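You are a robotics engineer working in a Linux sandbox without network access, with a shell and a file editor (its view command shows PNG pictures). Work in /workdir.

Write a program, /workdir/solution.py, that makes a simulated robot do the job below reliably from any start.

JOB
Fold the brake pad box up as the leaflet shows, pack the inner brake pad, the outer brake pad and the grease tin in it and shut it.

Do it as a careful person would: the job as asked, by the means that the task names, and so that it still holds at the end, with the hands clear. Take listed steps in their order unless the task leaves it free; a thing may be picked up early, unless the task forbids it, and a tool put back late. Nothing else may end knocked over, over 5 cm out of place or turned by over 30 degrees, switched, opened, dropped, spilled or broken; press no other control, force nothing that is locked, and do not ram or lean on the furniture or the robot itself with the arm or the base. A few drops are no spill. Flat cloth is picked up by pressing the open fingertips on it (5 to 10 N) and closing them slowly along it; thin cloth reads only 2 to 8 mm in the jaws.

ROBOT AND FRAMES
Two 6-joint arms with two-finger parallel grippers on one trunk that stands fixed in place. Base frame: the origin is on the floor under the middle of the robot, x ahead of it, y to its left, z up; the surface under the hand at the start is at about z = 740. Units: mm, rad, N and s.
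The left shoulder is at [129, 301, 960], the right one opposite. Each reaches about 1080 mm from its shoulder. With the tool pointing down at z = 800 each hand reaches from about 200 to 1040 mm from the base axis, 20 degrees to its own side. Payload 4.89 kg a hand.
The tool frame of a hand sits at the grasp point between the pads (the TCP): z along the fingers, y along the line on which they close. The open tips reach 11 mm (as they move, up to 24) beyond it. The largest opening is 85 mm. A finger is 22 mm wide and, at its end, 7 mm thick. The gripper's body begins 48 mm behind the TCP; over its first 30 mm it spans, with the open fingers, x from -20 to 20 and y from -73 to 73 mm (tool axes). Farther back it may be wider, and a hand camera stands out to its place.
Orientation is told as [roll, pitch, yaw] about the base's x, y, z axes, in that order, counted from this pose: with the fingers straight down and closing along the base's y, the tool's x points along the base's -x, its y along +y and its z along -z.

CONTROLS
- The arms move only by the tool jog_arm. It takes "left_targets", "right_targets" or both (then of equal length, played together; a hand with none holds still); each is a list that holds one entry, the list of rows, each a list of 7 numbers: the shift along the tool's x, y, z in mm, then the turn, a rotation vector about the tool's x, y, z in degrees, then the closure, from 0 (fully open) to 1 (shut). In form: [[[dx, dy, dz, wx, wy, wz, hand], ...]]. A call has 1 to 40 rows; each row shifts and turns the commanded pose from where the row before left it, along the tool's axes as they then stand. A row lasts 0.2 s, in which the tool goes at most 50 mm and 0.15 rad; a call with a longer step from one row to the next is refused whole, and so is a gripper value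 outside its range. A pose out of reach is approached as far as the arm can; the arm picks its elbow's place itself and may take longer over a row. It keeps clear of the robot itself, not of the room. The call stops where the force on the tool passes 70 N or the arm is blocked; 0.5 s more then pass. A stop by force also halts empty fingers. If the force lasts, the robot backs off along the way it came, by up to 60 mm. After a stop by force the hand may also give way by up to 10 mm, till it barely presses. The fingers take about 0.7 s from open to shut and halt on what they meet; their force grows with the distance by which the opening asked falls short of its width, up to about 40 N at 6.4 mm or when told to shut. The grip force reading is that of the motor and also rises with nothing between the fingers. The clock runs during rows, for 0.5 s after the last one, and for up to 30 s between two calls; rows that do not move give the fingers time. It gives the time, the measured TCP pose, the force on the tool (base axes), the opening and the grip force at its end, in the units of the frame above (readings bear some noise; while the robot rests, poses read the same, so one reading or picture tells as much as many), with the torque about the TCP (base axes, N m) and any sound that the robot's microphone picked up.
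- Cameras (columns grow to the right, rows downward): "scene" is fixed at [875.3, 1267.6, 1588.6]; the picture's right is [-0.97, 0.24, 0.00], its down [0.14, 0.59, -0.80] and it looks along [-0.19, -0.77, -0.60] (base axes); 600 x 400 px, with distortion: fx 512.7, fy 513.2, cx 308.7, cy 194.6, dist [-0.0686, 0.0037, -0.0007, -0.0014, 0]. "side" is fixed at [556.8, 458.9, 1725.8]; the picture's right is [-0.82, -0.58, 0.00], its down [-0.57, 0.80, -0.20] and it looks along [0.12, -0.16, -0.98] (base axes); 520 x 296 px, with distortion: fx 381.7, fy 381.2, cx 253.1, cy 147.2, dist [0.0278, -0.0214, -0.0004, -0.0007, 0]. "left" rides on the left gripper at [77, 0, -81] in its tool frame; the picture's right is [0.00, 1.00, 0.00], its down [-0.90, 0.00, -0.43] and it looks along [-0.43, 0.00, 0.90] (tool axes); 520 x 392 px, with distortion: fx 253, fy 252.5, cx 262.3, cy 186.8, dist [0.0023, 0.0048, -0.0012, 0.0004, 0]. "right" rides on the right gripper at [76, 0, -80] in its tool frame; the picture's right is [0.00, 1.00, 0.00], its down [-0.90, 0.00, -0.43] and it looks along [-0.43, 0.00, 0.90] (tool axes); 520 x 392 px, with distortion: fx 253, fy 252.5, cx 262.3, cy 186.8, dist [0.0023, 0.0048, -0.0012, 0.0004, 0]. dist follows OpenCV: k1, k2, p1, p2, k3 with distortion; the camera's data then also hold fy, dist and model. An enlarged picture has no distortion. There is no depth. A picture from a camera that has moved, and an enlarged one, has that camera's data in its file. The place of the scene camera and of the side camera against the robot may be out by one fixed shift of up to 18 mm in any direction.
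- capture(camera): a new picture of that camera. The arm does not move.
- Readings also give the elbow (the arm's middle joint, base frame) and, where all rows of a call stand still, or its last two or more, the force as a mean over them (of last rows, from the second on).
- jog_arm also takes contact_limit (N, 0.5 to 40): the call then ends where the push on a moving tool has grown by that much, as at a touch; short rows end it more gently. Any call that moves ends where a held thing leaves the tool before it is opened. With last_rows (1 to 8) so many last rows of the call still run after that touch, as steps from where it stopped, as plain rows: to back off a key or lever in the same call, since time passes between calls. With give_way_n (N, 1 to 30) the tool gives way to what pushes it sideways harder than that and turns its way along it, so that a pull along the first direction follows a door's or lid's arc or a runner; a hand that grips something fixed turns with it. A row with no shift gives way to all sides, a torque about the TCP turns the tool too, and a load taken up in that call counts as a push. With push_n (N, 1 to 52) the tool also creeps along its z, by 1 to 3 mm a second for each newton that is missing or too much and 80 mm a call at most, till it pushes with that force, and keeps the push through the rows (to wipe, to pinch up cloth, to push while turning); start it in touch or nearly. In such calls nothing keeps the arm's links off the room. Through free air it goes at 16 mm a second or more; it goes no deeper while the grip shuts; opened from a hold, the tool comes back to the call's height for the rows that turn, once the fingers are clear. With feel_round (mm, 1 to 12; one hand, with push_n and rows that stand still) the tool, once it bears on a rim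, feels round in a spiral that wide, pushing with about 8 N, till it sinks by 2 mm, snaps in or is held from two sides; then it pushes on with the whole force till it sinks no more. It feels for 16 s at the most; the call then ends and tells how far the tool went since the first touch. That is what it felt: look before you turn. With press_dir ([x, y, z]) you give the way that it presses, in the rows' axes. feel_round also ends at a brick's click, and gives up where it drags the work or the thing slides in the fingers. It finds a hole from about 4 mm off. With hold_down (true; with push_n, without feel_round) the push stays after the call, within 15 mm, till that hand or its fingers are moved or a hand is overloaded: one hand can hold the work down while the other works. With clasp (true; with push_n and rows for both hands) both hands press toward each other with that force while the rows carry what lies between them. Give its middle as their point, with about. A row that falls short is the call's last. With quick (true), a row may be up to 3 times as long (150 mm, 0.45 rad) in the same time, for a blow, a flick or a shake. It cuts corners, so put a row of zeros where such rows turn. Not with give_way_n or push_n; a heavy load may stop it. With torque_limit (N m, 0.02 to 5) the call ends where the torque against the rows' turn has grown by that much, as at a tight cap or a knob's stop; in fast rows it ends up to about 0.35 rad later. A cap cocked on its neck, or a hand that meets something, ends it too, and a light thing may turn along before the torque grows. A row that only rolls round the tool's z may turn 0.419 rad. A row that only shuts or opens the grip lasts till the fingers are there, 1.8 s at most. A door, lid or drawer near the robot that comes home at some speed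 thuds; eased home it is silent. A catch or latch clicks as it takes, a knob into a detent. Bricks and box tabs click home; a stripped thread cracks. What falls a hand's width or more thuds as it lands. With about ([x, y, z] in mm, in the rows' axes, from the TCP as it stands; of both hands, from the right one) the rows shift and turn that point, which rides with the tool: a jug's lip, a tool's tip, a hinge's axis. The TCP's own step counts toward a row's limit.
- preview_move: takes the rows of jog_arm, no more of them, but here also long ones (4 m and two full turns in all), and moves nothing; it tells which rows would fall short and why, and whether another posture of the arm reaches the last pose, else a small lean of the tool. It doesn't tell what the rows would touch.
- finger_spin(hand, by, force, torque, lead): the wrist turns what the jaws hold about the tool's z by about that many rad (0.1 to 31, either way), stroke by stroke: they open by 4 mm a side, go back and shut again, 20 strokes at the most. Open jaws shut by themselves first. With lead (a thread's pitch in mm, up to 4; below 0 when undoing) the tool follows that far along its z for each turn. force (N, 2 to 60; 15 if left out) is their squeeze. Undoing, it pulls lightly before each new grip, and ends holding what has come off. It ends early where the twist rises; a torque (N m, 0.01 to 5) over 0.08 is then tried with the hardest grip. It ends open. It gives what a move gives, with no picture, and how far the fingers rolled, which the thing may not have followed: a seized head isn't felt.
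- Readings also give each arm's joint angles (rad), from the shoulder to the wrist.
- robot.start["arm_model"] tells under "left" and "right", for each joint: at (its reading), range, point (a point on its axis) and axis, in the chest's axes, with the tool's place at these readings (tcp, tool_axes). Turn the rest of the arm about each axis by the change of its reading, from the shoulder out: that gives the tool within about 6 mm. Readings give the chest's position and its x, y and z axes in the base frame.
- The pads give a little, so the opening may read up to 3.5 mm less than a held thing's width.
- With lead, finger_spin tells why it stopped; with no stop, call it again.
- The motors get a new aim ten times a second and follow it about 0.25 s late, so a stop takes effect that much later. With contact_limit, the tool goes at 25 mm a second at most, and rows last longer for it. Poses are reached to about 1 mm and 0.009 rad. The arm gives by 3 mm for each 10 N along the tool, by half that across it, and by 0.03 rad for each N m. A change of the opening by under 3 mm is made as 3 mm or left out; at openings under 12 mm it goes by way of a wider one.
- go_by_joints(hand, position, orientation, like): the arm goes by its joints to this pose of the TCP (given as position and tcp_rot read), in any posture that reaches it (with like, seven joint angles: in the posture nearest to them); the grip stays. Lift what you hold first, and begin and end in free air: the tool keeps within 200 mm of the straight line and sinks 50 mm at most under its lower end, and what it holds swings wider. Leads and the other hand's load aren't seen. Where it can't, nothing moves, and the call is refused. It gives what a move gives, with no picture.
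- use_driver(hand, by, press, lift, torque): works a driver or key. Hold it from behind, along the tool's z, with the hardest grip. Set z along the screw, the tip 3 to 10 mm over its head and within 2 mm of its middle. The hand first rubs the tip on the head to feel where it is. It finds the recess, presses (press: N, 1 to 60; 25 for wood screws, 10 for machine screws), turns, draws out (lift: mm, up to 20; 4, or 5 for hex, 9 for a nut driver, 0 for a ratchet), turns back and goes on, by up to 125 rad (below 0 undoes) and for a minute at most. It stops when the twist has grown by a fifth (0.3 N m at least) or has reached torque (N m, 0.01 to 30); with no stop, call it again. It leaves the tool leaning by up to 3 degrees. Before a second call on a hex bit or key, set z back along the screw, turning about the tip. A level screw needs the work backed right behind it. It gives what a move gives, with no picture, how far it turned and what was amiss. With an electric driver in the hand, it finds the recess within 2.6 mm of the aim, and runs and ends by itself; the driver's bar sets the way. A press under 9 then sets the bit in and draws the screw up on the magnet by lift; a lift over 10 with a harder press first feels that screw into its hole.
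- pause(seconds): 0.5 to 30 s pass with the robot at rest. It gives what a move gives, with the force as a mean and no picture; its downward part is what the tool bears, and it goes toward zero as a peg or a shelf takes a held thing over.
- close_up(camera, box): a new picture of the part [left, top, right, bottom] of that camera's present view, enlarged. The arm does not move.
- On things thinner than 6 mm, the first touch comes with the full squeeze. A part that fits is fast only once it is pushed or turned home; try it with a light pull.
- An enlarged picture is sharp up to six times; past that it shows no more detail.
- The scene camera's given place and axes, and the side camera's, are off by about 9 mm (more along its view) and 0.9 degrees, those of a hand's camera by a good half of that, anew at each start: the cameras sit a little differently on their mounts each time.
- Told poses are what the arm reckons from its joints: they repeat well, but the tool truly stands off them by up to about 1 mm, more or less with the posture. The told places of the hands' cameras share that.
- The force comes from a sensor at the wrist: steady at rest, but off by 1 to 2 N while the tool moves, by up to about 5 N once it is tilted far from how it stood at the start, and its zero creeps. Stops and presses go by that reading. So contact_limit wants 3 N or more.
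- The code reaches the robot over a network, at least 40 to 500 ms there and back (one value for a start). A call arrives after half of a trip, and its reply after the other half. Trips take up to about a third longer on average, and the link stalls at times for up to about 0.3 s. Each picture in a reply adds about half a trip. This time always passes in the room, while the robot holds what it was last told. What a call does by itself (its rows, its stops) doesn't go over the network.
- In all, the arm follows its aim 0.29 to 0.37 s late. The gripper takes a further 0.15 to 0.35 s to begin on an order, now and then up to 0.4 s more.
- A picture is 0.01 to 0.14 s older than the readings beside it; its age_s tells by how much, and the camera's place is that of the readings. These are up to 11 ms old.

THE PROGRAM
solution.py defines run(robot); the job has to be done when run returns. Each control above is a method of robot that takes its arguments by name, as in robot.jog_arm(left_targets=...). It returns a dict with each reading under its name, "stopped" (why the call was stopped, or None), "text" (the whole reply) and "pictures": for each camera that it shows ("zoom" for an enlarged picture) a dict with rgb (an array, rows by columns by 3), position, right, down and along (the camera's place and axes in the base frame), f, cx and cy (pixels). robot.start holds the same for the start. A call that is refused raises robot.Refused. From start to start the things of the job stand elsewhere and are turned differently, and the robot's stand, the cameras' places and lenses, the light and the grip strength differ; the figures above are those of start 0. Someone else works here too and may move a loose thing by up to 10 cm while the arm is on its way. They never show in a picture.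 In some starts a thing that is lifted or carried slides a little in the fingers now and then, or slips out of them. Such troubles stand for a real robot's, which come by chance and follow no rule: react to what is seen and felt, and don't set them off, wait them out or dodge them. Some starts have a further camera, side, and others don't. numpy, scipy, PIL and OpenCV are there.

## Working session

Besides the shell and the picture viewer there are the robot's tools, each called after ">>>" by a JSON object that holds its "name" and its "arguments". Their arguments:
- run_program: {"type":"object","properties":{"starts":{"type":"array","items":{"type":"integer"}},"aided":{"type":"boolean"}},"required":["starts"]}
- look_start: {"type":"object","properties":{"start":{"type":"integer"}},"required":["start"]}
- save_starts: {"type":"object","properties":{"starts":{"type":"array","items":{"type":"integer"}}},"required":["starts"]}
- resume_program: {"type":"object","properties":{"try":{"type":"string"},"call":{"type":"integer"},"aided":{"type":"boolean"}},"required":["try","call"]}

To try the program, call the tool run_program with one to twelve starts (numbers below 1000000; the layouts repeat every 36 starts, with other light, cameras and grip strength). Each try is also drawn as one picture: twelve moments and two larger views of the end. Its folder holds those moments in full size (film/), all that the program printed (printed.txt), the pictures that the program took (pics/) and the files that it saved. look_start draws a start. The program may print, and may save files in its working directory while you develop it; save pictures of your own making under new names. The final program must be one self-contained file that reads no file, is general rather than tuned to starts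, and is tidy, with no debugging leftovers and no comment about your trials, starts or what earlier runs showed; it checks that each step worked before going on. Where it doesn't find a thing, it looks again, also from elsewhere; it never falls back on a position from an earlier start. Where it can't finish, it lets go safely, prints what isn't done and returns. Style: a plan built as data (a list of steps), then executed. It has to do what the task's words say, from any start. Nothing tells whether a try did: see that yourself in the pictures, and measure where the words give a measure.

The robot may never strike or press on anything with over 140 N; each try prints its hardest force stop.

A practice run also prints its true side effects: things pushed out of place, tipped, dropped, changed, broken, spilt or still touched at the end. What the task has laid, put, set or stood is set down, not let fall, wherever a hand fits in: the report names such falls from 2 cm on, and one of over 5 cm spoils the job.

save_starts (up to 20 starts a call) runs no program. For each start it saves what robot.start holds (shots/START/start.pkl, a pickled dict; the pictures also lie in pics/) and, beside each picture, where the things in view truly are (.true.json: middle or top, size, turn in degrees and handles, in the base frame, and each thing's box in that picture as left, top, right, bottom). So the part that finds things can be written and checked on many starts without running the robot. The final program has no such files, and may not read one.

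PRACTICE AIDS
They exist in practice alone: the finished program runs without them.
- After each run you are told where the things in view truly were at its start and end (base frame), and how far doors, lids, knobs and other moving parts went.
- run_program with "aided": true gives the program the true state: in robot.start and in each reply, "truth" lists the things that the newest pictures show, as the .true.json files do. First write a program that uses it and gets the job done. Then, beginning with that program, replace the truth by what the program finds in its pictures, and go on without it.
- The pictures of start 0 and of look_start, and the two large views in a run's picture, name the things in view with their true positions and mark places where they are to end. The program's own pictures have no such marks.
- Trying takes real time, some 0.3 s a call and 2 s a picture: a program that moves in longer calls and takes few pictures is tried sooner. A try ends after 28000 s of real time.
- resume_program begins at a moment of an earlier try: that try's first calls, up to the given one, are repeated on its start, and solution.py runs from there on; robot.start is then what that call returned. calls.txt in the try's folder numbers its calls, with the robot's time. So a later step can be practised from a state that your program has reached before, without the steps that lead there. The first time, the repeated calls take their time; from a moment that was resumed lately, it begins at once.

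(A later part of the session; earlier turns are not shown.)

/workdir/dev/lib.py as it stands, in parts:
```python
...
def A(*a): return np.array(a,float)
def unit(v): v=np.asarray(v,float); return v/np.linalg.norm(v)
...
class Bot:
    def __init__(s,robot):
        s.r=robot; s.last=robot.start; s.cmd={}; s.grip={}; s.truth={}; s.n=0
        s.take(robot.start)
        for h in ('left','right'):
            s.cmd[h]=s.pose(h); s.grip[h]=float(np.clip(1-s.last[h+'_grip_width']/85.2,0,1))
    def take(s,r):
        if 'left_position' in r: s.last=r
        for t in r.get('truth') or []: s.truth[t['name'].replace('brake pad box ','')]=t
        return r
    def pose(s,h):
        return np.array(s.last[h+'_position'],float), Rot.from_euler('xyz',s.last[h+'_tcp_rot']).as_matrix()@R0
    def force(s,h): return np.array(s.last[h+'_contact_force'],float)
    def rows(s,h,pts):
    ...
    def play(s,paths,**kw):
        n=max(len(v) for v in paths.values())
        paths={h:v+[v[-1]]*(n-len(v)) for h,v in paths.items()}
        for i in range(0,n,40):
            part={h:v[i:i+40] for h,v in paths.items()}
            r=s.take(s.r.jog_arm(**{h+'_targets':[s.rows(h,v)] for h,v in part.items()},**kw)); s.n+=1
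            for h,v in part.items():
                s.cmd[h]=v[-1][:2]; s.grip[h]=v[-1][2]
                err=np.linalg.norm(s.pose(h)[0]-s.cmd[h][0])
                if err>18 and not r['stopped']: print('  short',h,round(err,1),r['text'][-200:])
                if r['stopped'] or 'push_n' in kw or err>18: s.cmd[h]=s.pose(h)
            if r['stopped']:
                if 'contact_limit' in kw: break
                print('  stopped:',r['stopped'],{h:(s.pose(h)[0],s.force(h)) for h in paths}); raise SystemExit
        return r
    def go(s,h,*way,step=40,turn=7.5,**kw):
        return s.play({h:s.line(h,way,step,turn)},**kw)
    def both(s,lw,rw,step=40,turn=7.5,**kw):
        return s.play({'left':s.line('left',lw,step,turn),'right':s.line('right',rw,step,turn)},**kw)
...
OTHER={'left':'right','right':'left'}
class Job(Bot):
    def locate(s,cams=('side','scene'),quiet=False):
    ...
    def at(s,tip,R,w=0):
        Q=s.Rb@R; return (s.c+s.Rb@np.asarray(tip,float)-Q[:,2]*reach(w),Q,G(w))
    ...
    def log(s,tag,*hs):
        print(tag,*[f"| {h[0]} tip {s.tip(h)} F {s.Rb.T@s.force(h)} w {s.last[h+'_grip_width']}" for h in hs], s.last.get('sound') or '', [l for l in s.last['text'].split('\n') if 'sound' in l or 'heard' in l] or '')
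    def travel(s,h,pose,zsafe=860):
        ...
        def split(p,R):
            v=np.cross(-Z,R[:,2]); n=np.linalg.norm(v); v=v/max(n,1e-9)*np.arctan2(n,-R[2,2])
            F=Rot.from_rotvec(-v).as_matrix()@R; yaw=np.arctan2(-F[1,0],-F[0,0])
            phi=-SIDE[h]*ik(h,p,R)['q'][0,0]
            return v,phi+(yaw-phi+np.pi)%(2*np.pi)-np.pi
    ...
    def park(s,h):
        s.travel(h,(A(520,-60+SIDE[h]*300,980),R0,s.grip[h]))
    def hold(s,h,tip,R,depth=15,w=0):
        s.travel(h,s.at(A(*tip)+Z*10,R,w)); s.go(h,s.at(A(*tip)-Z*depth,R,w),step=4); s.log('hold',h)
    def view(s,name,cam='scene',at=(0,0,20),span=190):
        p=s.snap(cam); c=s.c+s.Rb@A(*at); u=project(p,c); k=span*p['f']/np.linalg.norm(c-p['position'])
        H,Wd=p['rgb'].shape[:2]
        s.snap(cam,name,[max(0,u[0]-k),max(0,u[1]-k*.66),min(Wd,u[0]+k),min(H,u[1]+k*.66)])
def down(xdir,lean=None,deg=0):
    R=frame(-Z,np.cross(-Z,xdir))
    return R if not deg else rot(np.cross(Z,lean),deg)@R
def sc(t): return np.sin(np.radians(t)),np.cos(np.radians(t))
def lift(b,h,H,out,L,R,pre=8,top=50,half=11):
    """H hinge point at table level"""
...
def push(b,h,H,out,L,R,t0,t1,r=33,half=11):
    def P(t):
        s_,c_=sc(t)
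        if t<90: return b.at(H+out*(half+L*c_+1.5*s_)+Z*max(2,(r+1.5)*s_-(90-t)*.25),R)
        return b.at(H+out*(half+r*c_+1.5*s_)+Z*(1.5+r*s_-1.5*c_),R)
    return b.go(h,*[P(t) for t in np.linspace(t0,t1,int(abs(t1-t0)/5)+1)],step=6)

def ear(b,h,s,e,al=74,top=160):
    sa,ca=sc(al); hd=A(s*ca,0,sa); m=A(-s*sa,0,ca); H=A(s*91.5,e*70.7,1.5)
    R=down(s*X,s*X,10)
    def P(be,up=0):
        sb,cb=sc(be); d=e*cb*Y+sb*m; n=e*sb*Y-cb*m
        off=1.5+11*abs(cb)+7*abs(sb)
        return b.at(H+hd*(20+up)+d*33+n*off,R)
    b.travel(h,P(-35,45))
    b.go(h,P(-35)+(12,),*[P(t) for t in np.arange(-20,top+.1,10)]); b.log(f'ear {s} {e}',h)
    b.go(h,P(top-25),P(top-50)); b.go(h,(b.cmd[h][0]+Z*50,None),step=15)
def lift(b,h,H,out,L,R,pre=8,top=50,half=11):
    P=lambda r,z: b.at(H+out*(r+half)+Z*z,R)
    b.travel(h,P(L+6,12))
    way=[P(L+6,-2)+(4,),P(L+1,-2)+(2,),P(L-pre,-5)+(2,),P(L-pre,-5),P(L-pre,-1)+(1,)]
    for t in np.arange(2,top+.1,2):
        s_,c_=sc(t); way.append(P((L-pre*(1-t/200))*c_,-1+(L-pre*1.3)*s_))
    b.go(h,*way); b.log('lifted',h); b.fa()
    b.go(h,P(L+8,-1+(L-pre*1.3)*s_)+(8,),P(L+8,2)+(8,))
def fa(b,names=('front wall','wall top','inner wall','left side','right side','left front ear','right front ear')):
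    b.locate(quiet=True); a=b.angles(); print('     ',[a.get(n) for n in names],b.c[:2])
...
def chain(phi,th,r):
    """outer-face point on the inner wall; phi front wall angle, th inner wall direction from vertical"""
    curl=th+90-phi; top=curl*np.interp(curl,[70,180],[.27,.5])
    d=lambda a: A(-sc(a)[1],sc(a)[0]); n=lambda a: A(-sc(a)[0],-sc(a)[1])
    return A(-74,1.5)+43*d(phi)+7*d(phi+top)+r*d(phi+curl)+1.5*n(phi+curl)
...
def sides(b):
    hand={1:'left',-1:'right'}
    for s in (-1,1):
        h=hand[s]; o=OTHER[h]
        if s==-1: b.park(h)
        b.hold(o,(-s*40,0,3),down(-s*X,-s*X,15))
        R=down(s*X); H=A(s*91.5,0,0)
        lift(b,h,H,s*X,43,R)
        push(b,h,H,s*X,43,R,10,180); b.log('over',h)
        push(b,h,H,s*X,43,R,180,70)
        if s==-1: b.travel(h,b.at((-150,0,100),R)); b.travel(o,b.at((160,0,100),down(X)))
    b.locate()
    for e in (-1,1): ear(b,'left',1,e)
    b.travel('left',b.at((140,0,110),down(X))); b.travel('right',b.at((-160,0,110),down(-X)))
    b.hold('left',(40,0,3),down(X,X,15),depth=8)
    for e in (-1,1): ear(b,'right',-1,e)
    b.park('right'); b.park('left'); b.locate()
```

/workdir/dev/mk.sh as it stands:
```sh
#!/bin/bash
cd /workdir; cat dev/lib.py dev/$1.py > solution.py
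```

```bash
cd /workdir; cat > dev/e9.py <<'EOF'
def run(robot):
    b=Job(robot); b.locate()
    hand={1:'left',-1:'right'}
    for s in (-1,1):
        h=hand[s]; o=OTHER[h]
        if s==-1: b.park(h)
        b.hold(o,(-s*40,0,3),down(-s*X,-s*X,15))
        R=down(s*X); H=A(s*91.5,0,0)
        lift(b,h,H,s*X,43,R)
        t0=10
        for top,dw in (((140,0),(140,0),(140,10),(180,0),(180,0),(180,10)) if s==-1 else ((180,5),(190,5),(200,5))):
            push(b,h,H,s*X,43,R,t0,top); b.log(f'over {top} {dw}',h)
            if dw: robot.pause(seconds=dw); b.locate(('side',))
            push(b,h,H,s*X,43,R,top,50); b.locate(); t0=50
        if s==-1: b.travel(h,b.at((-150,0,100),R)); b.travel(o,b.at((160,0,100),down(X)))
EOF
sed -i 's/if err>18 and/if err>30 and/; s/or err>18: s.cmd/or err>30: s.cmd/' dev/lib.py; dev/mk.sh e9
```

```text
(no output)
```

>>> {"name": "run_program", "arguments": {"starts": [23], "aided": true}}

```text
start 23: the program ran to its end; ended at 217 s after 67 calls; force stops 0; side effects: pad box is still touched; picture: runs/024_start23/film.png
truly, at the start (base frame, mm): brake pad box middle [624.0, -117.0, 741.0], turned 91.0 degrees; inner brake pad middle [1053.0, -308.0, 749.0], turned -116.0 degrees; brake pad box inside top [622.0, -117.0, 743.0], turned 91.0 degrees; outer brake pad middle [889.0, -267.0, 749.0], turned -6.0 degrees; grease tin middle [752.0, -313.0, 749.0], turned -32.0 degrees; box leaflet middle [718.0, -519.0, 873.0], turned -178.0 degrees; brake pad box right back ear middle [527.0, -6.0, 741.0], turned to 0.0 degrees (shut 90.0, open 0.0); brake pad box right side middle [622.0, -4.0, 741.0], turned to 0.0 degrees (shut 90.0, open 0.0); brake pad box right lid wing middle [433.0,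 -17.0, 741.0], turned to 0.0 degrees (shut 90.0, open 0.0); brake pad box back wall middle [528.0, -119.0, 741.0], turned to -0.0 degrees (shut 90.0, open 0.0); brake pad box right front ear middle [720.0, -3.0, 741.0], turned to -0.0 degrees (shut 90.0, open 0.0); brake pad box lid middle [438.0, -120.0, 741.0], turned to 0.0 degrees (shut 90.0, open 0.0); brake pad box front wall middle [720.0, -116.0, 741.0], turned to -0.0 degrees (shut 90.0, open 0.0); brake pad box left back ear middle [531.0, -231.0, 741.0], turned to 0.0 degrees (shut 90.0, open 0.0); brake pad box wall top middle [745.0, -115.0, 741.0], turned to -0.0 degrees (shut 90.0, open 0.0); brake pad box left side middle [626.0, -230.0, 741.0], turned to 0.0 degrees (shut 90.0, open 0.0)
truly, at the end (base frame, mm): brake pad box middle [629.0, -119.0, 741.0], turned 91.0 degrees; inner brake pad middle [1053.0, -308.0, 749.0], turned -116.0 degrees; brake pad box inside top [628.0, -119.0, 743.0], turned 91.0 degrees; outer brake pad middle [889.0, -267.0, 749.0], turned -6.0 degrees; grease tin middle [752.0, -313.0, 749.0], turned -32.0 degrees; brake pad box left side middle [631.0, -208.0, 763.0], turned to 96.4 degrees (shut 90.0, open 0.0); brake pad box right side middle [628.0, -30.0, 763.0], turned to 97.1 degrees (shut 90.0, open 0.0); brake pad box right back ear middle [540.0, -14.0, 765.0], turned to -45.3 degrees (shut 90.0, open 0.0); brake pad box right front ear middle [717.0, -9.0, 765.0], turned to -45.2 degrees (shut 90.0, open 0.0); brake pad box left back ear middle [543.0, -226.0, 765.0], turned to -45.2 degrees (shut 90.0, open 0.0); brake pad box left front ear middle [721.0, -225.0, 765.0], turned to -45.1 degrees (shut 90.0, open 0.0); brake pad box front wall middle [725.0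, -117.0, 742.0], turned to 0.1 degrees (shut 90.0, open 0.0); brake pad box back wall middle [533.0, -120.0, 742.0], turned to 0.3 degrees (shut 90.0, open 0.0); brake pad box wall top middle [750.0, -116.0, 742.0], turned to -0.0 degrees (shut 90.0, open 0.0); brake pad box inner wall middle [774.0, -116.0, 742.0], turned to -0.0 degrees (shut 90.0, open 0.0); brake pad box lid middle [443.0, -122.0, 742.0], turned to -0.2 degrees (shut 90.0, open 0.0)
truly, parts that move: brake pad box right back ear turns from 90 (shut) to 0 (open) degrees: 0 at the start, -78.9 to 0.2 on the way, -45.3 at the end; brake pad box right side turns from 90 (shut) to 0 (open) degrees: 0 at the start, 0 to 162.1 on the way, 97.1 at the end; brake pad box right lid wing turns from 90 (shut) to 0 (open) degrees: 0 at the start, 0 to 0 on the way, 0 at the end; brake pad box back wall turns from 90 (shut) to 0 (open) degrees: -0 at the start, -0 to 0.3 on the way, 0.3 at the end; brake pad box right front ear turns from 90 (shut) to 0 (open) degrees: -0 at the start, -78.9 to -0 on the way, -45.2 at the end; brake pad box lid turns from 90 (shut) to 0 (open) degrees: 0 at the start, -0.2 to 0 on the way, -0.2 at the end; brake pad box front wall turns from 90 (shut) to 0 (open) degrees: -0 at the start, -0 to 0.1 on the way, 0.1 at the end; brake pad box left back ear turns from 90 (shut) to 0 (open) degrees: 0 at the start, -78.9 to 0.1 on the way, -45.2 at the end
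 4.4  9.8 32.8] w 0.0  
lifted | r tip [-133.4   -0.3   28.9] F [-20.    1.9  11.3] w 0.0  
      [0.0, -0.0, -0.0, 42.3, 0.1, -0.0, 0.0] [ 625.  -115.8]
over 140 0 | r tip [-80.3  -0.2  25.4] F [-5.4  2.2  3. ] w 0.0  
    box [ 626. -116.] 90.8 tilt 0 {'L side': 71, 'L back ear': -1, 'L front ear': -1}
over 140 0 | r tip [-79.7  -0.3  25.7] F [-4.2  0.7  4.8] w 0.0  
    box [ 626.  -116.2] 90.8 tilt 0 {'L side': 75, 'L back ear': -1, 'L front ear': -1}
over 140 10 | r tip [-79.4  -0.4  25.5] F [-4.6  0.8  4.3] w 0.0  
    box [ 626.  -116.2] 90.8 tilt 0 {'L side': 136, 'L back ear': -4, 'L front ear': -4}
    box [ 626.  -116.4] 90.7 tilt 0 {'L side': 81, 'L back ear': -1, 'L front ear': -1}
over 180 0 | r tip [-71.3  -0.6  13.3] F [-7.2  4.2 22.6] w 0.0  
    box [ 626.  -116.6] 90.7 tilt 0 {'L side': 90, 'L back ear': -39, 'L front ear': -39}
over 180 0 | r tip [-71.4  -0.3  12.9] F [-6.1  4.1 21.5] w 0.0  
    box [ 626.  -116.8] 90.8 tilt 0 {'L side': 93, 'L back ear': -42, 'L front ear': -42}
over 180 10 | r tip [-71.3  -0.4  12.7] F [-6.9  5.1 22.6] w 0.0  
    box [ 626.8 -116.8] 90.9 tilt 0 {'L side': 161, 'L back ear': -79, 'L front ear': -79}
    box [ 626.8 -116.8] 90.9 tilt 0 {'L side': 96, 'L back ear': -45, 'L front ear': -45}
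hold | r tip [-40.2  -0.2   4.7] F [-0.9  9.4 38. ] w 0.0  
lifted | l tip [133.6  -1.   27.5] F [19.3  1.4  9.1] w 0.0  
      [0.0, -0.0, -0.0, 96.4, 40.5, -45.2, 0.0] [ 627.6 -118.8]
over 180 5 | l tip [70.9 -0.5 13.2] F [ 9.3  6.1 19.6] w 0.0  
    box [ 628.2 -118.8] 90.9 tilt 0 {'R side': 161, 'L side': 96, 'R front ear': -79, 'R back ear': -79, 'L back ear': -45, 'L front ear': -45}
    box [ 628.2 -118.6] 91.0 tilt 0 {'L side': 96, 'R side': 95, 'R back ear': -44, 'R front ear': -44, 'L back ear': -45, 'L front ear': -45}
over 190 5 | l tip [70.2 -0.4 12.3] F [10.3  8.4 31.5] w 0.0  
    box [ 628.8 -118.6] 91.0 tilt 0 {'R side': 162, 'L side': 96, 'R front ear': -79, 'R back ear': -79, 'L back ear': -45, 'L front ear': -45}
    box [ 628.8 -118.6] 91.0 tilt 0 {'L side': 96, 'R side': 97, 'R back ear': -45, 'R front ear': -45, 'L back ear': -45, 'L front ear': -45}
over 200 5 | l tip [70.1 -0.5 12.2] F [ 9.4  9.  40.3] w 0.0  
    box [ 629.2 -118.6] 91.0 tilt 0 {'R side': 162, 'L side': 96, 'R front ear': -79, 'R back ear': -79, 'L back ear': -45, 'L front ear': -45}
    box [ 629.2 -118.6] 91.0 tilt 0 {'L side': 96, 'R side': 97, 'R back ear': -45, 'R front ear': -45, 'L back ear': -45, 'L front ear': -45}
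```

```bash
cd /workdir
python3 - <<'EOF'
s=open('/workdir/dev/lib.py').read()
s=s.replace("push(b,h,H,s*X,43,R,10,180); b.log('over',h)","push(b,h,H,s*X,43,R,10,180); b.log('over',h); b.r.pause(seconds=6)")
s=s.replace("b.log(f'ear {s} {e}',h)\n    b.go(h,P(top-25),P(top-50)); b.go(h,(b.cmd[h][0]+Z*50,None),step=15)\ndef sides","b.log(f'ear {s} {e}',h); b.r.pause(seconds=1.5)\n    b.go(h,P(top-25),P(top-50)); b.go(h,(b.cmd[h][0]+Z*50,None),step=15)\ndef sides")
s+='''
def upright(b):
    S=lambda s,x,z: b.at((s*(x+11),0,z),down(s*X))
    b.travel('left',S(1,115,28)); b.travel('right',S(-1,115,28))
    b.both([S(1,90,28),S(1,90,28),S(1,110,28)],[S(-1,90,28),S(-1,90,28),S(-1,110,28)],step=4); b.fa()
    b.park('right')
def front(b):
    b.hold('left',(15,40,3),down(X,unit(A(1,1,0)),20),depth=14)
    h='right'; R=down(-Y); H=A(0,-120.5,0)
    lift(b,h,H,-Y,42.6,R,pre=7,top=70)
    P=lambda y,z: b.at((-15,y-11,z),R)
    b.go(h,*[P(y,z) for y,z in ((-160,4),(-150,14),(-140,28),(-125,42),(-110,52),(-95,60))],step=3)
    b.go(h,*[P(*chain(phi,th,r)) for phi,th,r in ((68,50,25),(75,70,24),(80,90,24))],step=3); b.log('p',h); b.fa()
    b.go(h,*[P(y+22,z) for y,z in ((-49,51),(-47,43),(-48,33),(-53,24),(-60,17),(-66,13),(-70.5,10))],step=3); b.log('in',h); b.fa(); other(b)
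    return P
def other(b): print([l for l in b.last['text'].split('\\n') if not l.startswith(('left','right','chest','t:'))])
'''
open('/workdir/dev/lib.py','w').write(s)
EOF
cat > dev/e12.py <<'EOF'
def run(robot):
    b=Job(robot); b.locate(); sides(b); upright(b); print('resume',b.last['t'])
    h='right'; P=front(b)
    b.go(h,P(-48.5,6),P(-48.5,-6),P(-45,-6),step=3); b.log('down',h); b.fa()
    Rp=down(X,X,20)
    b.go('left',b.at((30,40,75),down(X,unit(A(1,1,0)),20)),b.at((62,-70,75),Rp),step=20); b.fa()
    for z in (50,45,40,35):
        b.go('left',b.at((62,-70,z),Rp),step=3); b.log(f'top {z}','left','right'); other(b); b.fa()
    b.view('v1',span=130)
    b.go('left',b.at((70,-70,120),Rp),step=15)
    b.go(h,P(-44,10),P(-25,10),P(-25,120),step=8); b.fa(); b.park('left'); b.park('right'); b.fa(); b.view('v2',span=130)
EOF
dev/mk.sh e12; grep -c "pause" solution.py
```

```text
2
```

>>> {"name": "run_program", "arguments": {"starts": [23], "aided": true}}

```text
start 23: the program ran to its end; ended at 283 s after 108 calls; force stops 0; side effects: none; picture: runs/025_start23/film.png
truly, at the start (base frame, mm): brake pad box middle [624.0, -117.0, 741.0], turned 91.0 degrees; inner brake pad middle [1053.0, -308.0, 749.0], turned -116.0 degrees; brake pad box inside top [622.0, -117.0, 743.0], turned 91.0 degrees; outer brake pad middle [889.0, -267.0, 749.0], turned -6.0 degrees; grease tin middle [752.0, -313.0, 749.0], turned -32.0 degrees; box leaflet middle [718.0, -519.0, 873.0], turned -178.0 degrees; brake pad box right back ear middle [527.0, -6.0, 741.0], turned to 0.0 degrees (shut 90.0, open 0.0); brake pad box right side middle [622.0, -4.0, 741.0], turned to 0.0 degrees (shut 90.0, open 0.0); brake pad box right lid wing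 middle [433.0, -17.0, 741.0], turned to 0.0 degrees (shut 90.0, open 0.0); brake pad box back wall middle [528.0, -119.0, 741.0], turned to -0.0 degrees (shut 90.0, open 0.0); brake pad box right front ear middle [720.0, -3.0, 741.0], turned to -0.0 degrees (shut 90.0, open 0.0); brake pad box lid middle [438.0, -120.0, 741.0], turned to 0.0 degrees (shut 90.0, open 0.0); brake pad box front wall middle [720.0, -116.0, 741.0], turned to -0.0 degrees (shut 90.0, open 0.0); brake pad box left back ear middle [531.0, -231.0, 741.0], turned to 0.0 degrees (shut 90.0, open 0.0); brake pad box wall top middle [745.0, -115.0, 741.0], turned to -0.0 degrees (shut 90.0, open 0.0); brake pad box left side middle [626.0, -230.0, 741.0], turned to 0.0 degrees (shut 90.0, open 0.0)
truly, at the end (base frame, mm): brake pad box middle [574.0, -114.0, 742.0], turned 93.0 degrees; inner brake pad middle [1053.0, -308.0, 749.0], turned -116.0 degrees; brake pad box inside top [572.0, -114.0, 743.0], turned 93.0 degrees; outer brake pad middle [889.0, -267.0, 749.0], turned -6.0 degrees; grease tin middle [752.0, -313.0, 749.0], turned -32.0 degrees; brake pad box left back ear middle [492.0, -226.0, 764.0], turned to -44.3 degrees (shut 90.0, open 0.0); brake pad box left side middle [579.0, -204.0, 763.0], turned to 95.3 degrees (shut 90.0, open 0.0); box leaflet middle [718.0, -519.0, 873.0], turned -178.0 degrees; brake pad box left lid wing middle [391.0, -228.0, 742.0], turned to 0.0 degrees (shut 90.0, open 0.0); brake pad box left front ear middle [677.0, -200.0, 763.0], turned to -4.4 degrees (shut 90.0, open 0.0); brake pad box right back ear middle [480.0, -11.0, 763.0], turned to -44.4 degrees (shut 90.0, open 0.0); brake pad box back wall middle [478.0, -120.0, 742.0], turned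 to 0.0 degrees (shut 90.0, open 0.0); brake pad box right side middle [569.0, -23.0, 763.0], turned to 89.9 degrees (shut 90.0, open 0.0); brake pad box lid middle [388.0, -125.0, 742.0], turned to -0.0 degrees (shut 90.0, open 0.0); brake pad box front wall middle [669.0, -109.0, 742.0], turned to 0.7 degrees (shut 90.0, open 0.0); brake pad box right front ear middle [659.0, -38.0, 763.0], turned to 47.7 degrees (shut 90.0, open 0.0)
truly, parts that move: brake pad box right back ear turns from 90 (shut) to 0 (open) degrees: 0 at the start, -78.9 to 0.3 on the way, -44.4 at the end; brake pad box right side turns from 90 (shut) to 0 (open) degrees: 0 at the start, 0 to 160.9 on the way, 89.9 at the end; brake pad box right lid wing turns from 90 (shut) to 0 (open) degrees: 0 at the start, 0 to 0.8 on the way, 0.8 at the end; brake pad box back wall turns from 90 (shut) to 0 (open) degrees: -0 at the start, -0 to 1.6 on the way, 0 at the end; brake pad box right front ear turns from 90 (shut) to 0 (open) degrees: -0 at the start, -78.9 to 88.7 on the way, 47.7 at the end; brake pad box lid turns from 90 (shut) to 0 (open) degrees: 0 at the start, -0.2 to 0 on the way, -0 at the end; brake pad box front wall turns from 90 (shut) to 0 (open) degrees: -0 at the start, -6.6 to 0.9 on the way, 0.7 at the end; brake pad box left back ear turns from 90 (shut) to 0 (open) degrees: 0 at the start, -78.9 to 0.1 on the way, -44.3 at the end
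     [0.0, -0.0, -0.0, 42.9, 0.1, -0.0, 0.0] [ 625.2 -115.8]
over | r tip [-71.7  -0.8  12.9] F [-8.3  5.6 23. ] w 0.0  
hold | r tip [-40.5  -0.1   4.6] F [-0.9  9.9 37.7] w 0.0  
lifted | l tip [132.6  -1.2  28.1] F [18.1  0.3  8.9] w 0.0  
      [0.0, -0.0, -0.0, 95.2, 41.2, -44.5, 0.0] [ 627.  -118.4]
over | l tip [71.3 -0.4 13.4] F [ 9.5  4.  19.4] w 0.0  
    box [ 628.  -118.4] 91.1 tilt 0 {'R side': 95, 'L side': 95, 'R back ear': -44, 'R front ear': -44, 'L back ear': -44, 'L front ear': -44}
ear 1 -1 | l tip [ 65.8 -45.7  25. ] F [ 0.6 -0.4 -0.4] w 0.0  
ear 1 1 | l tip [67.4 46.2 24.5] F [4.3 3.7 0.4] w 0.0  
hold | l tip [39.   0.5  4.8] F [ 2.4  4.7 16.8] w 0.0  
ear -1 -1 | r tip [-71.3 -51.9  31.5] F [-12.4 -15.4   7.6] w 0.0  
ear -1 1 | r tip [-66.7  44.3  26.5] F [0.1 0.4 1.9] w 0.0  
    box [ 575.7 -111.6] 93.7 tilt 0 {'L back ear': -44, 'L side': 95, 'L front ear': -4, 'R back ear': -44, 'R side': 89, 'R front ear': 48}
      [-0.1, -0.2, 1.1, 95.4, 92.8, -4.4, 47.7] [ 576.  -113.4]
resume 191.1
hold | l tip [14.  40.3  4.8] F [ 5.5  5.6 29.6] w 0.0  
lifted | r tip [  -0.9 -150.2   41.9] F [ -2.5 -11.8  11.5] w 0.0  
      [-0.2, 44.4, 18.2, 95.3, 90.5, -4.4, 47.7] [ 574.  -114.2]
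p | r tip [-14.3 -66.2  54.7] F [ 0.6 -0.6  0.3] w 0.0  
      [0.7, 34.9, 4.8, 95.3, 89.9, -4.4, 47.7] [ 575.  -114.4]
in | r tip [-14.8 -59.2  12. ] F [0.6 0.2 0.2] w 0.0  
      [0.7, 34.9, 4.8, 95.3, 89.9, -4.4, 47.7] [ 575.  -114.4]
[]
down | r tip [-14.5 -59.4   2.5] F [-0.2 -6.2 12.7] w 0.0  
      [0.7, 34.9, 4.8, 95.3, 89.9, -4.4, 47.7] [ 575.  -114.4]
      [0.7, 34.9, 4.8, 95.3, 89.9, -4.4, 47.7] [ 575.  -114.4]
top 50 | l tip [ 62.1 -69.4  50.9] F [-0.2  0.3  0.1] w 0.0 | r tip [-14.4 -58.9   2.5] F [-0.1 -3.7 14. ] w 0.0  
[]
      [0.7, 34.9, 4.8, 95.3, 89.9, -4.4, 47.7] [ 575.  -114.4]
top 45 | l tip [ 62.1 -69.1  46.1] F [-0.5 -0.1 -0.2] w 0.0 | r tip [-14.4 -58.8   2.5] F [-0.2 -3.1 14.6] w 0.0  
[]
      [0.7, 34.9, 4.8, 95.3, 89.9, -4.4, 47.7] [ 575.  -114.4]
top 40 | l tip [ 61.9 -69.   42.1] F [-0.  -0.2 -0.4] w 0.0 | r tip [-14.4 -58.8   2.5] F [-0.1 -3.3 14.4] w 0.0  
[]
      [0.7, 34.9, 4.8, 95.3, 89.9, -4.4, 47.7] [ 574.8 -114.4]
top 35 | l tip [ 61.8 -69.3  36.5] F [-0.1  0.3 -0.1] w 0.0 | r tip [-14.5 -58.9   2.5] F [ 0.  -3.2 14.3] w 0.0  
[]
      [0.7, 34.9, 4.8, 95.3, 89.9, -4.4, 47.7] [ 574.8 -114.4]
      [0.7, 34.9, 4.8, 95.3, 89.9, -4.4, 47.7] [ 574.  -114.4]
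      [0.7, None, None, 95.3, 89.9, -4.4, 47.7] [ 574.  -114.4]
```

```bash
cd /workdir
python3 - <<'EOF'
s=open('/workdir/dev/lib.py').read()
s=s.replace("""            s.cmd[h]=s.pose(h); s.grip[h]=float(np.clip(1-s.last[h+'_grip_width']/85.2,0,1))
""","""            s.cmd[h]=s.pose(h); s.grip[h]=float(np.clip(1-s.last[h+'_grip_width']/85.2,0,1))
        s.hist=[]
        if s.last['t']>0:
            import glob
            for f in sorted(glob.glob('/workdir/runs/*/cmdlog.pkl')):
                for t,pl,pr,cmd,grip in pickle.load(open(f,'rb')):
                    if abs(t-s.last['t'])<.06 and np.allclose(pl+pr,s.last['left_position']+s.last['right_position'],atol=.5): s.cmd,s.grip=dict(cmd),dict(grip); print('cmd restored')
""")
s=s.replace("""            if r['stopped']:
                if 'contact_limit'""","""            s.hist.append((r['t'],list(r['left_position']),list(r['right_position']),dict(s.cmd),dict(s.grip))); pickle.dump(s.hist,open('cmdlog.pkl','wb'))
            if r['stopped']:
                if 'contact_limit'""")
s+='''
def ear(b,h,s,e,top=160,t0=-85,z=7,r=38):
    H=A(s*91.5,e*70.7,0); R=down(s*X)
    def P(be,up=0):
        sb,cb=sc(be); d=e*cb*Y-s*sb*X; n=e*sb*Y+s*cb*X
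        return b.at(H+Z*(z+up)+d*r+n*(1.5+11*abs(cb)+10*abs(sb)),R)
    b.travel(h,P(t0,55))
    b.go(h,P(t0)+(12,))
    q=b.go(h,*[P(t) for t in np.arange(t0+5,top+.1,10)],contact_limit=12); b.log(f'ear {s} {e}',h)
    if q['stopped']: print(q['stopped']); b.locate(); raise SystemExit
    b.r.pause(seconds=1.5)
    b.go(h,P(top-25),P(top-50)); b.go(h,(b.cmd[h][0]+Z*60,None),step=15)
'''
open('/workdir/dev/lib.py','w').write(s)
EOF
dev/mk.sh e12
```

```text
(no output)
```

>>> {"name": "run_program", "arguments": {"starts": [23], "aided": true}}

```text
start 23: the program ran to its end; ended at 153 s after 50 calls; force stops 0; side effects: pad box is still touched; pad box left front ear is still touched; picture: runs/026_start23/film.png
truly, at the start (base frame, mm): brake pad box middle [624.0, -117.0, 741.0], turned 91.0 degrees; inner brake pad middle [1053.0, -308.0, 749.0], turned -116.0 degrees; brake pad box inside top [622.0, -117.0, 743.0], turned 91.0 degrees; outer brake pad middle [889.0, -267.0, 749.0], turned -6.0 degrees; grease tin middle [752.0, -313.0, 749.0], turned -32.0 degrees; box leaflet middle [718.0, -519.0, 873.0], turned -178.0 degrees; brake pad box right back ear middle [527.0, -6.0, 741.0], turned to 0.0 degrees (shut 90.0, open 0.0); brake pad box right side middle [622.0, -4.0, 741.0], turned to 0.0 degrees (shut 90.0, open 0.0); brake pad box right lid wing middle [433.0, -17.0, 741.0], turned to 0.0 degrees (shut 90.0, open 0.0); brake pad box back wall middle [528.0, -119.0, 741.0], turned to -0.0 degrees (shut 90.0, open 0.0); brake pad box right front ear middle [720.0, -3.0, 741.0], turned to -0.0 degrees (shut 90.0, open 0.0); brake pad box lid middle [438.0, -120.0, 741.0], turned to 0.0 degrees (shut 90.0,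 open 0.0); brake pad box front wall middle [720.0, -116.0, 741.0], turned to -0.0 degrees (shut 90.0, open 0.0); brake pad box left back ear middle [531.0, -231.0, 741.0], turned to 0.0 degrees (shut 90.0, open 0.0); brake pad box wall top middle [745.0, -115.0, 741.0], turned to -0.0 degrees (shut 90.0, open 0.0); brake pad box left side middle [626.0, -230.0, 741.0], turned to 0.0 degrees (shut 90.0, open 0.0)
truly, at the end (base frame, mm): brake pad box middle [624.0, -118.0, 741.0], turned 88.0 degrees; inner brake pad middle [1053.0, -308.0, 749.0], turned -116.0 degrees; brake pad box inside top [622.0, -118.0, 743.0], turned 88.0 degrees; outer brake pad middle [889.0, -267.0, 749.0], turned -6.0 degrees; grease tin middle [752.0, -313.0, 749.0], turned -32.0 degrees; brake pad box left front ear middle [693.0, -184.0, 762.0], turned to 88.3 degrees (shut 90.0, open 0.0); brake pad box right side middle [627.0, -25.0, 763.0], turned to 87.9 degrees (shut 90.0, open 0.0); brake pad box front wall middle [720.0, -121.0, 742.0], turned to 0.1 degrees (shut 90.0, open 0.0); brake pad box wall top middle [744.0, -122.0, 742.0], turned to 0.0 degrees (shut 90.0, open 0.0); brake pad box right front ear middle [698.0, -55.0, 764.0], turned to 88.0 degrees (shut 90.0, open 0.0); brake pad box right back ear middle [554.0, -47.0, 764.0], turned to 87.3 degrees (shut 90.0, open 0.0); brake pad box inner wall middle [769.0, -122.0, 742.0], turned to 0.0 degrees (shut 90.0, open 0.0); brake pad box left side middle [621.0, -208.0, 763.0], turned to 91.7 degrees (shut 90.0, open 0.0); brake pad box back wall middle [528.0, -115.0, 741.0], turned to 0.0 degrees (shut 90.0, open 0.0); brake pad box left back ear middle [532.0, -223.0, 763.0], turned to -44.3 degrees (shut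 90.0, open 0.0); brake pad box lid middle [438.0, -112.0, 742.0], turned to -0.0 degrees (shut 90.0, open 0.0)
truly, parts that move: brake pad box right back ear turns from 90 (shut) to 0 (open) degrees: 0 at the start, -78.9 to 155.9 on the way, 87.3 at the end; brake pad box right side turns from 90 (shut) to 0 (open) degrees: 0 at the start, 0 to 161 on the way, 87.9 at the end; brake pad box right lid wing turns from 90 (shut) to 0 (open) degrees: 0 at the start, 0 to 0 on the way, -0 at the end; brake pad box back wall turns from 90 (shut) to 0 (open) degrees: -0 at the start, -0 to 0.2 on the way, 0 at the end; brake pad box right front ear turns from 90 (shut) to 0 (open) degrees: -0 at the start, -78.9 to 157.1 on the way, 88 at the end; brake pad box lid turns from 90 (shut) to 0 (open) degrees: 0 at the start, -0.2 to 0 on the way, -0 at the end; brake pad box front wall turns from 90 (shut) to 0 (open) degrees: -0 at the start, -0 to 0.1 on the way, 0.1 at the end; brake pad box left back ear turns from 90 (shut) to 0 (open) degrees: 0 at the start, -78.9 to 0.1 on the way, -44.3 at the end
    box [ 624.2 -117.2] 90.9 tilt 0 {}
hold | l tip [40.  -0.   4.6] F [ 4.4  9.8 32.8] w 0.0  
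lifted | r tip [-133.6   -1.    28.7] F [-20.4   2.2  10.8] w 0.0  
      [0.0, -0.0, -0.0, 42.0, 0.1, -0.0, 0.0] [ 625.2 -115.8]
over | r tip [-71.6  -0.7  12.8] F [-7.2  6.1 23. ] w 0.0  
hold | r tip [-39.8  -0.4   4.8] F [-0.7  9.3 37.8] w 0.0  
lifted | l tip [133.   -0.8  27.4] F [20.3  2.7 10.4] w 0.0  
      [0.0, -0.0, -0.0, 95.1, 40.2, -44.5, 0.0] [ 627.2 -118.4]
over | l tip [71.3 -0.1 13. ] F [10.3  5.7 21.3] w 0.0  
    box [ 627.8 -118.4] 91.0 tilt 0 {'R side': 95, 'L side': 95, 'R back ear': -45, 'R front ear': -44, 'L back ear': -44, 'L front ear': -44}
ear 1 -1 | l tip [ 63.7 -40.    7.4] F [-0.3 -0.2 -0.3] w 0.0  
ear 1 1 | l tip [63.8 40.7  7.8] F [-0.7  0.3 -0.4] w 0.0  
hold | l tip [39.1 -0.3  4.7] F [ 2.7  5.4 20.5] w 0.0  
ear -1 -1 | r tip [-52.4 -80.3   8.1] F [ 0.4 -0.3  0.1] w 0.0  
stopped in row 21 (right hand): the force on the tool changed by as much as was asked; the commanded pose now lies on the row's line, as far along as the tool got
    box [ 624.  -117.6] 88.1 tilt 0 {'L front ear': 88, 'R side': 88, 'R front ear': 88, 'R back ear': 87, 'L side': 92, 'L back ear': -44}
```

```bash
cd /workdir
python3 - <<'EOF'
s=open('/workdir/dev/lib.py').read()
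s=s.replace("return b.at(H+Z*(z+up)+d*r+n*(1.5+11*abs(cb)+10*abs(sb)),R)","return b.at(H+Z*(np.interp(be,[50,95],[z,24])+up)+d*r+n*(1.5+11*abs(cb)+10*abs(sb)),R)")
s=s.replace("def ear(b,h,s,e,top=160,t0=-85,z=7,r=38)","def ear(b,h,s,e,top=160,t0=-85,z=7,r=35)")
open('/workdir/dev/lib.py','w').write(s)
EOF
cat > dev/e13.py <<'EOF'
def run(robot):
    b=Job(robot); b.locate()
    for e in (-1,1): ear(b,'left',1,e)
    b.travel('left',b.at((140,0,110),down(X))); b.travel('right',b.at((-160,0,110),down(-X)))
    b.locate()
    b.hold('left',(40,0,3),down(X,X,15),depth=8)
    for e in (-1,1): ear(b,'right',-1,e)
    b.park('right'); b.park('left'); b.locate()
EOF
sed -n '2,$p' dev/e12.py | sed 's/b=Job(robot); b.locate(); sides(b); //' >> dev/e13.py; dev/mk.sh e13; cat runs/026_start23/calls.txt | sed -n 20,34p
```

```text
20 70.9 s jog_arm
21 72.3 s jog_arm
22 72.7 s capture
23 73.1 s capture
24 75.7 s jog_arm
25 83.7 s jog_arm
26 90.6 s pause
27 96.2 s jog_arm
28 96.6 s capture
29 97.1 s capture
30 99.3 s jog_arm
31 101.2 s jog_arm
32 109.0 s jog_arm
33 111.4 s pause
34 112.8 s jog_arm
```

>>> {"name": "resume_program", "arguments": {"try": "026_start23", "call": 27, "aided": true}}

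```text
start 23: the program ran to its end; ended at 259 s after 58 calls; force stops 1, the hardest at 74 N; side effects: pad box is still touched; pad box inner is still touched; picture: runs/027_start23/film.png
truly, at the start (base frame, mm): brake pad box middle [624.0, -117.0, 741.0], turned 91.0 degrees; inner brake pad middle [1053.0, -308.0, 749.0], turned -116.0 degrees; brake pad box inside top [622.0, -117.0, 743.0], turned 91.0 degrees; outer brake pad middle [889.0, -267.0, 749.0], turned -6.0 degrees; grease tin middle [752.0, -313.0, 749.0], turned -32.0 degrees; box leaflet middle [718.0, -519.0, 873.0], turned -178.0 degrees; brake pad box right back ear middle [527.0, -6.0, 741.0], turned to 0.0 degrees (shut 90.0, open 0.0); brake pad box right side middle [622.0, -4.0, 741.0], turned to 0.0 degrees (shut 90.0, open 0.0); brake pad box right lid wing middle [433.0, -17.0, 741.0], turned to 0.0 degrees (shut 90.0, open 0.0); brake pad box back wall middle [528.0, -119.0, 741.0], turned to -0.0 degrees (shut 90.0, open 0.0); brake pad box right front ear middle [720.0, -3.0, 741.0], turned to -0.0 degrees (shut 90.0, open 0.0); brake pad box lid middle [438.0, -120.0, 741.0], turned to 0.0 degrees (shut 90.0, open 0.0); brake pad box front wall middle [720.0, -116.0, 741.0], turned to -0.0 degrees (shut 90.0, open 0.0); brake pad box left back ear middle [531.0, -231.0, 741.0], turned to 0.0 degrees (shut 90.0, open 0.0); brake pad box wall top middle [745.0, -115.0, 741.0], turned to -0.0 degrees (shut 90.0, open 0.0); brake pad box left side middle [626.0, -230.0, 741.0], turned to 0.0 degrees (shut 90.0, open 0.0)
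truly, at the end (base frame, mm): brake pad box middle [639.0, -118.0, 741.0], turned 93.0 degrees; inner brake pad middle [1053.0, -308.0, 749.0], turned -116.0 degrees; brake pad box inside top [637.0, -118.0, 743.0], turned 93.0 degrees; outer brake pad middle [889.0, -267.0, 749.0], turned -6.0 degrees; grease tin middle [752.0, -313.0, 749.0], turned -32.0 degrees; brake pad box inner wall middle [697.0, -115.0, 765.0], turned to 55.2 degrees (shut 90.0, open 0.0); brake pad box wall top middle [710.0, -114.0, 784.0], turned to 97.5 degrees (shut 90.0, open 0.0); brake pad box front wall middle [713.0, -114.0, 763.0], turned to 88.4 degrees (shut 90.0, open 0.0); brake pad box right back ear middle [564.0, -54.0, 762.0], turned to 86.7 degrees (shut 90.0, open 0.0); brake pad box back wall middle [543.0, -122.0, 741.0], turned to 0.0 degrees (shut 90.0, open 0.0); brake pad box left front ear middle [713.0, -178.0, 762.0], turned to 89.5 degrees (shut 90.0, open 0.0); brake pad box right front ear middle [707.0, -51.0, 762.0], turned to 89.5 degrees (shut 90.0, open 0.0); brake pad box right side middle [635.0, -27.0, 763.0], turned to 91.2 degrees (shut 90.0, open 0.0); brake pad box left back ear middle [570.0, -187.0, 762.0], turned to 86.5 degrees (shut 90.0, open 0.0); brake pad box left side middle [643.0, -208.0, 763.0], turned to 91.7 degrees (shut 90.0, open 0.0); brake pad box lid middle [453.0, -126.0, 742.0], turned to -0.0 degrees (shut 90.0, open 0.0)
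truly, parts that move: brake pad box right back ear turns from 90 (shut) to 0 (open) degrees: 0 at the start, -78.9 to 155.1 on the way, 86.7 at the end; brake pad box right side turns from 90 (shut) to 0 (open) degrees: 0 at the start, 0 to 161 on the way, 91.2 at the end; brake pad box right lid wing turns from 90 (shut) to 0 (open) degrees: 0 at the start, 0 to 0 on the way, 0 at the end; brake pad box back wall turns from 90 (shut) to 0 (open) degrees: -0 at the start, -0 to 0.2 on the way, 0 at the end; brake pad box right front ear turns from 90 (shut) to 0 (open) degrees: -0 at the start, -78.9 to 154.8 on the way, 89.5 at the end; brake pad box lid turns from 90 (shut) to 0 (open) degrees: 0 at the start, -0.2 to 0 on the way, -0 at the end; brake pad box front wall turns from 90 (shut) to 0 (open) degrees: -0 at the start, -0.2 to 88.5 on the way, 88.4 at the end; brake pad box left back ear turns from 90 (shut) to 0 (open) degrees: 0 at the start, -78.9 to 155 on the way, 86.5 at the end
cmd restored
    box [ 627.8 -118.4] 91.0 tilt 0 {'R side': 95, 'L side': 95, 'R back ear': -45, 'R front ear': -44, 'L back ear': -44, 'L front ear': -44}
ear 1 -1 | l tip [ 65.  -43.1  25.1] F [-0.9 -0.3 -0.2] w 0.0  
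ear 1 1 | l tip [64.9 43.4 24.4] F [-0.8  0.9 -0.1] w 0.0  
    box [ 627.6 -117.6] 91.0 tilt 0 {'R side': 87, 'L side': 95, 'R back ear': 87, 'R front ear': 87, 'L back ear': -44, 'L front ear': -44}
hold | l tip [39.5  0.4  4.9] F [ 2.6  5.2 18.5] w 0.0  
ear -1 -1 | r tip [-65.6 -43.6  25. ] F [ 1.1 -0.4  0.1] w 0.0  
ear -1 1 | r tip [-65.7  43.1  25.7] F [1.  0.1 0.2] w 0.0  
    box [ 628.2 -117.7] 91.0 tilt 0 {'L back ear': 87, 'L side': 86, 'L front ear': 89, 'R side': 87, 'R back ear': 87}
      [0.0, 0.1, -0.0, 92.1, 92.1, 88.6, 86.6] [ 628.  -117.4]
resume 206.1
hold | l tip [14.2 40.4  4.7] F [ 5.   6.1 29.3] w 0.0  
lifted | r tip [  -1.3 -150.8   41.8] F [ -1.9 -13.2  14.3] w 0.0  
      [-0.2, 45.2, 18.5, 92.1, 92.0, 88.6, 86.6] [ 626.8 -118.2]
p | r tip [-14.5 -65.5  55.1] F [ 1.2 -1.4  4.4] w 0.0  
      [78.2, 70.7, 14.6, 92.1, 91.1, 89.2, 89.1] [ 627.2 -118.2]
in | r tip [-13.  -52.2  22.4] F [-0.2 27.9 29.2] w 0.0  
      [88.5, 98.0, 59.5, 91.7, 91.2, 89.5, 89.5] [ 632. -118.]
[]
  stopped: stopped in row 7 (right hand): the force on the tool passed its limit at 74 N (the readings are from after the stop); the commanded pose is now the measured one {'right': (array([ 683.1, -129.6,  784.6]), array([-2.4,  1. ,  4.2]))}
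```

```bash
cd /workdir
grep -n " 20[4-7]\.. s" runs/027_start23/calls.txt
python3 - <<'EOF'
s=open('/workdir/dev/lib.py').read()
s+='''
def front(b,pre=7):
    b.hold('left',(15,40,3),down(X,unit(A(1,1,0)),20),depth=14)
    h='right'; R=down(-Y); H=A(0,-120.5,0)
    lift(b,h,H,-Y,42.6,R,pre=pre,top=70)
    P=lambda y,z: b.at((-15,y-11,z),R)
    b.go(h,*[P(y,z) for y,z in ((-160,4),(-150,14),(-140,28),(-125,42),(-110,52),(-95,60))],step=3)
    b.go(h,*[P(*chain(phi,th,r)) for phi,th,r in ((68,50,25),(75,70,24),(80,90,24))],step=3); b.log('p',h); b.fa()
    for y,z in ((-44,51),(-43,35),(-43,6),(-52,7),(-60,8.5),(-66,10),(-71,10)):
        q=b.go(h,P(y+22,z),step=3,contact_limit=25); b.log(f'in {y} {z}',h); other(b); b.fa()
        if q['stopped']: break
    return P
'''
open('/workdir/dev/lib.py','w').write(s)
EOF
cat > dev/e14.py <<'EOF'
def run(robot):
    b=Job(robot); b.locate(); h='right'; P=front(b)
    b.view('v1',span=130)
    b.go(h,P(-25,10),P(-25,120),step=8); b.fa(); b.park('right'); b.park('left'); b.fa(); b.view('v2',span=130)
EOF
dev/mk.sh e14
```

```text
69:69 206.1 s jog_arm
```

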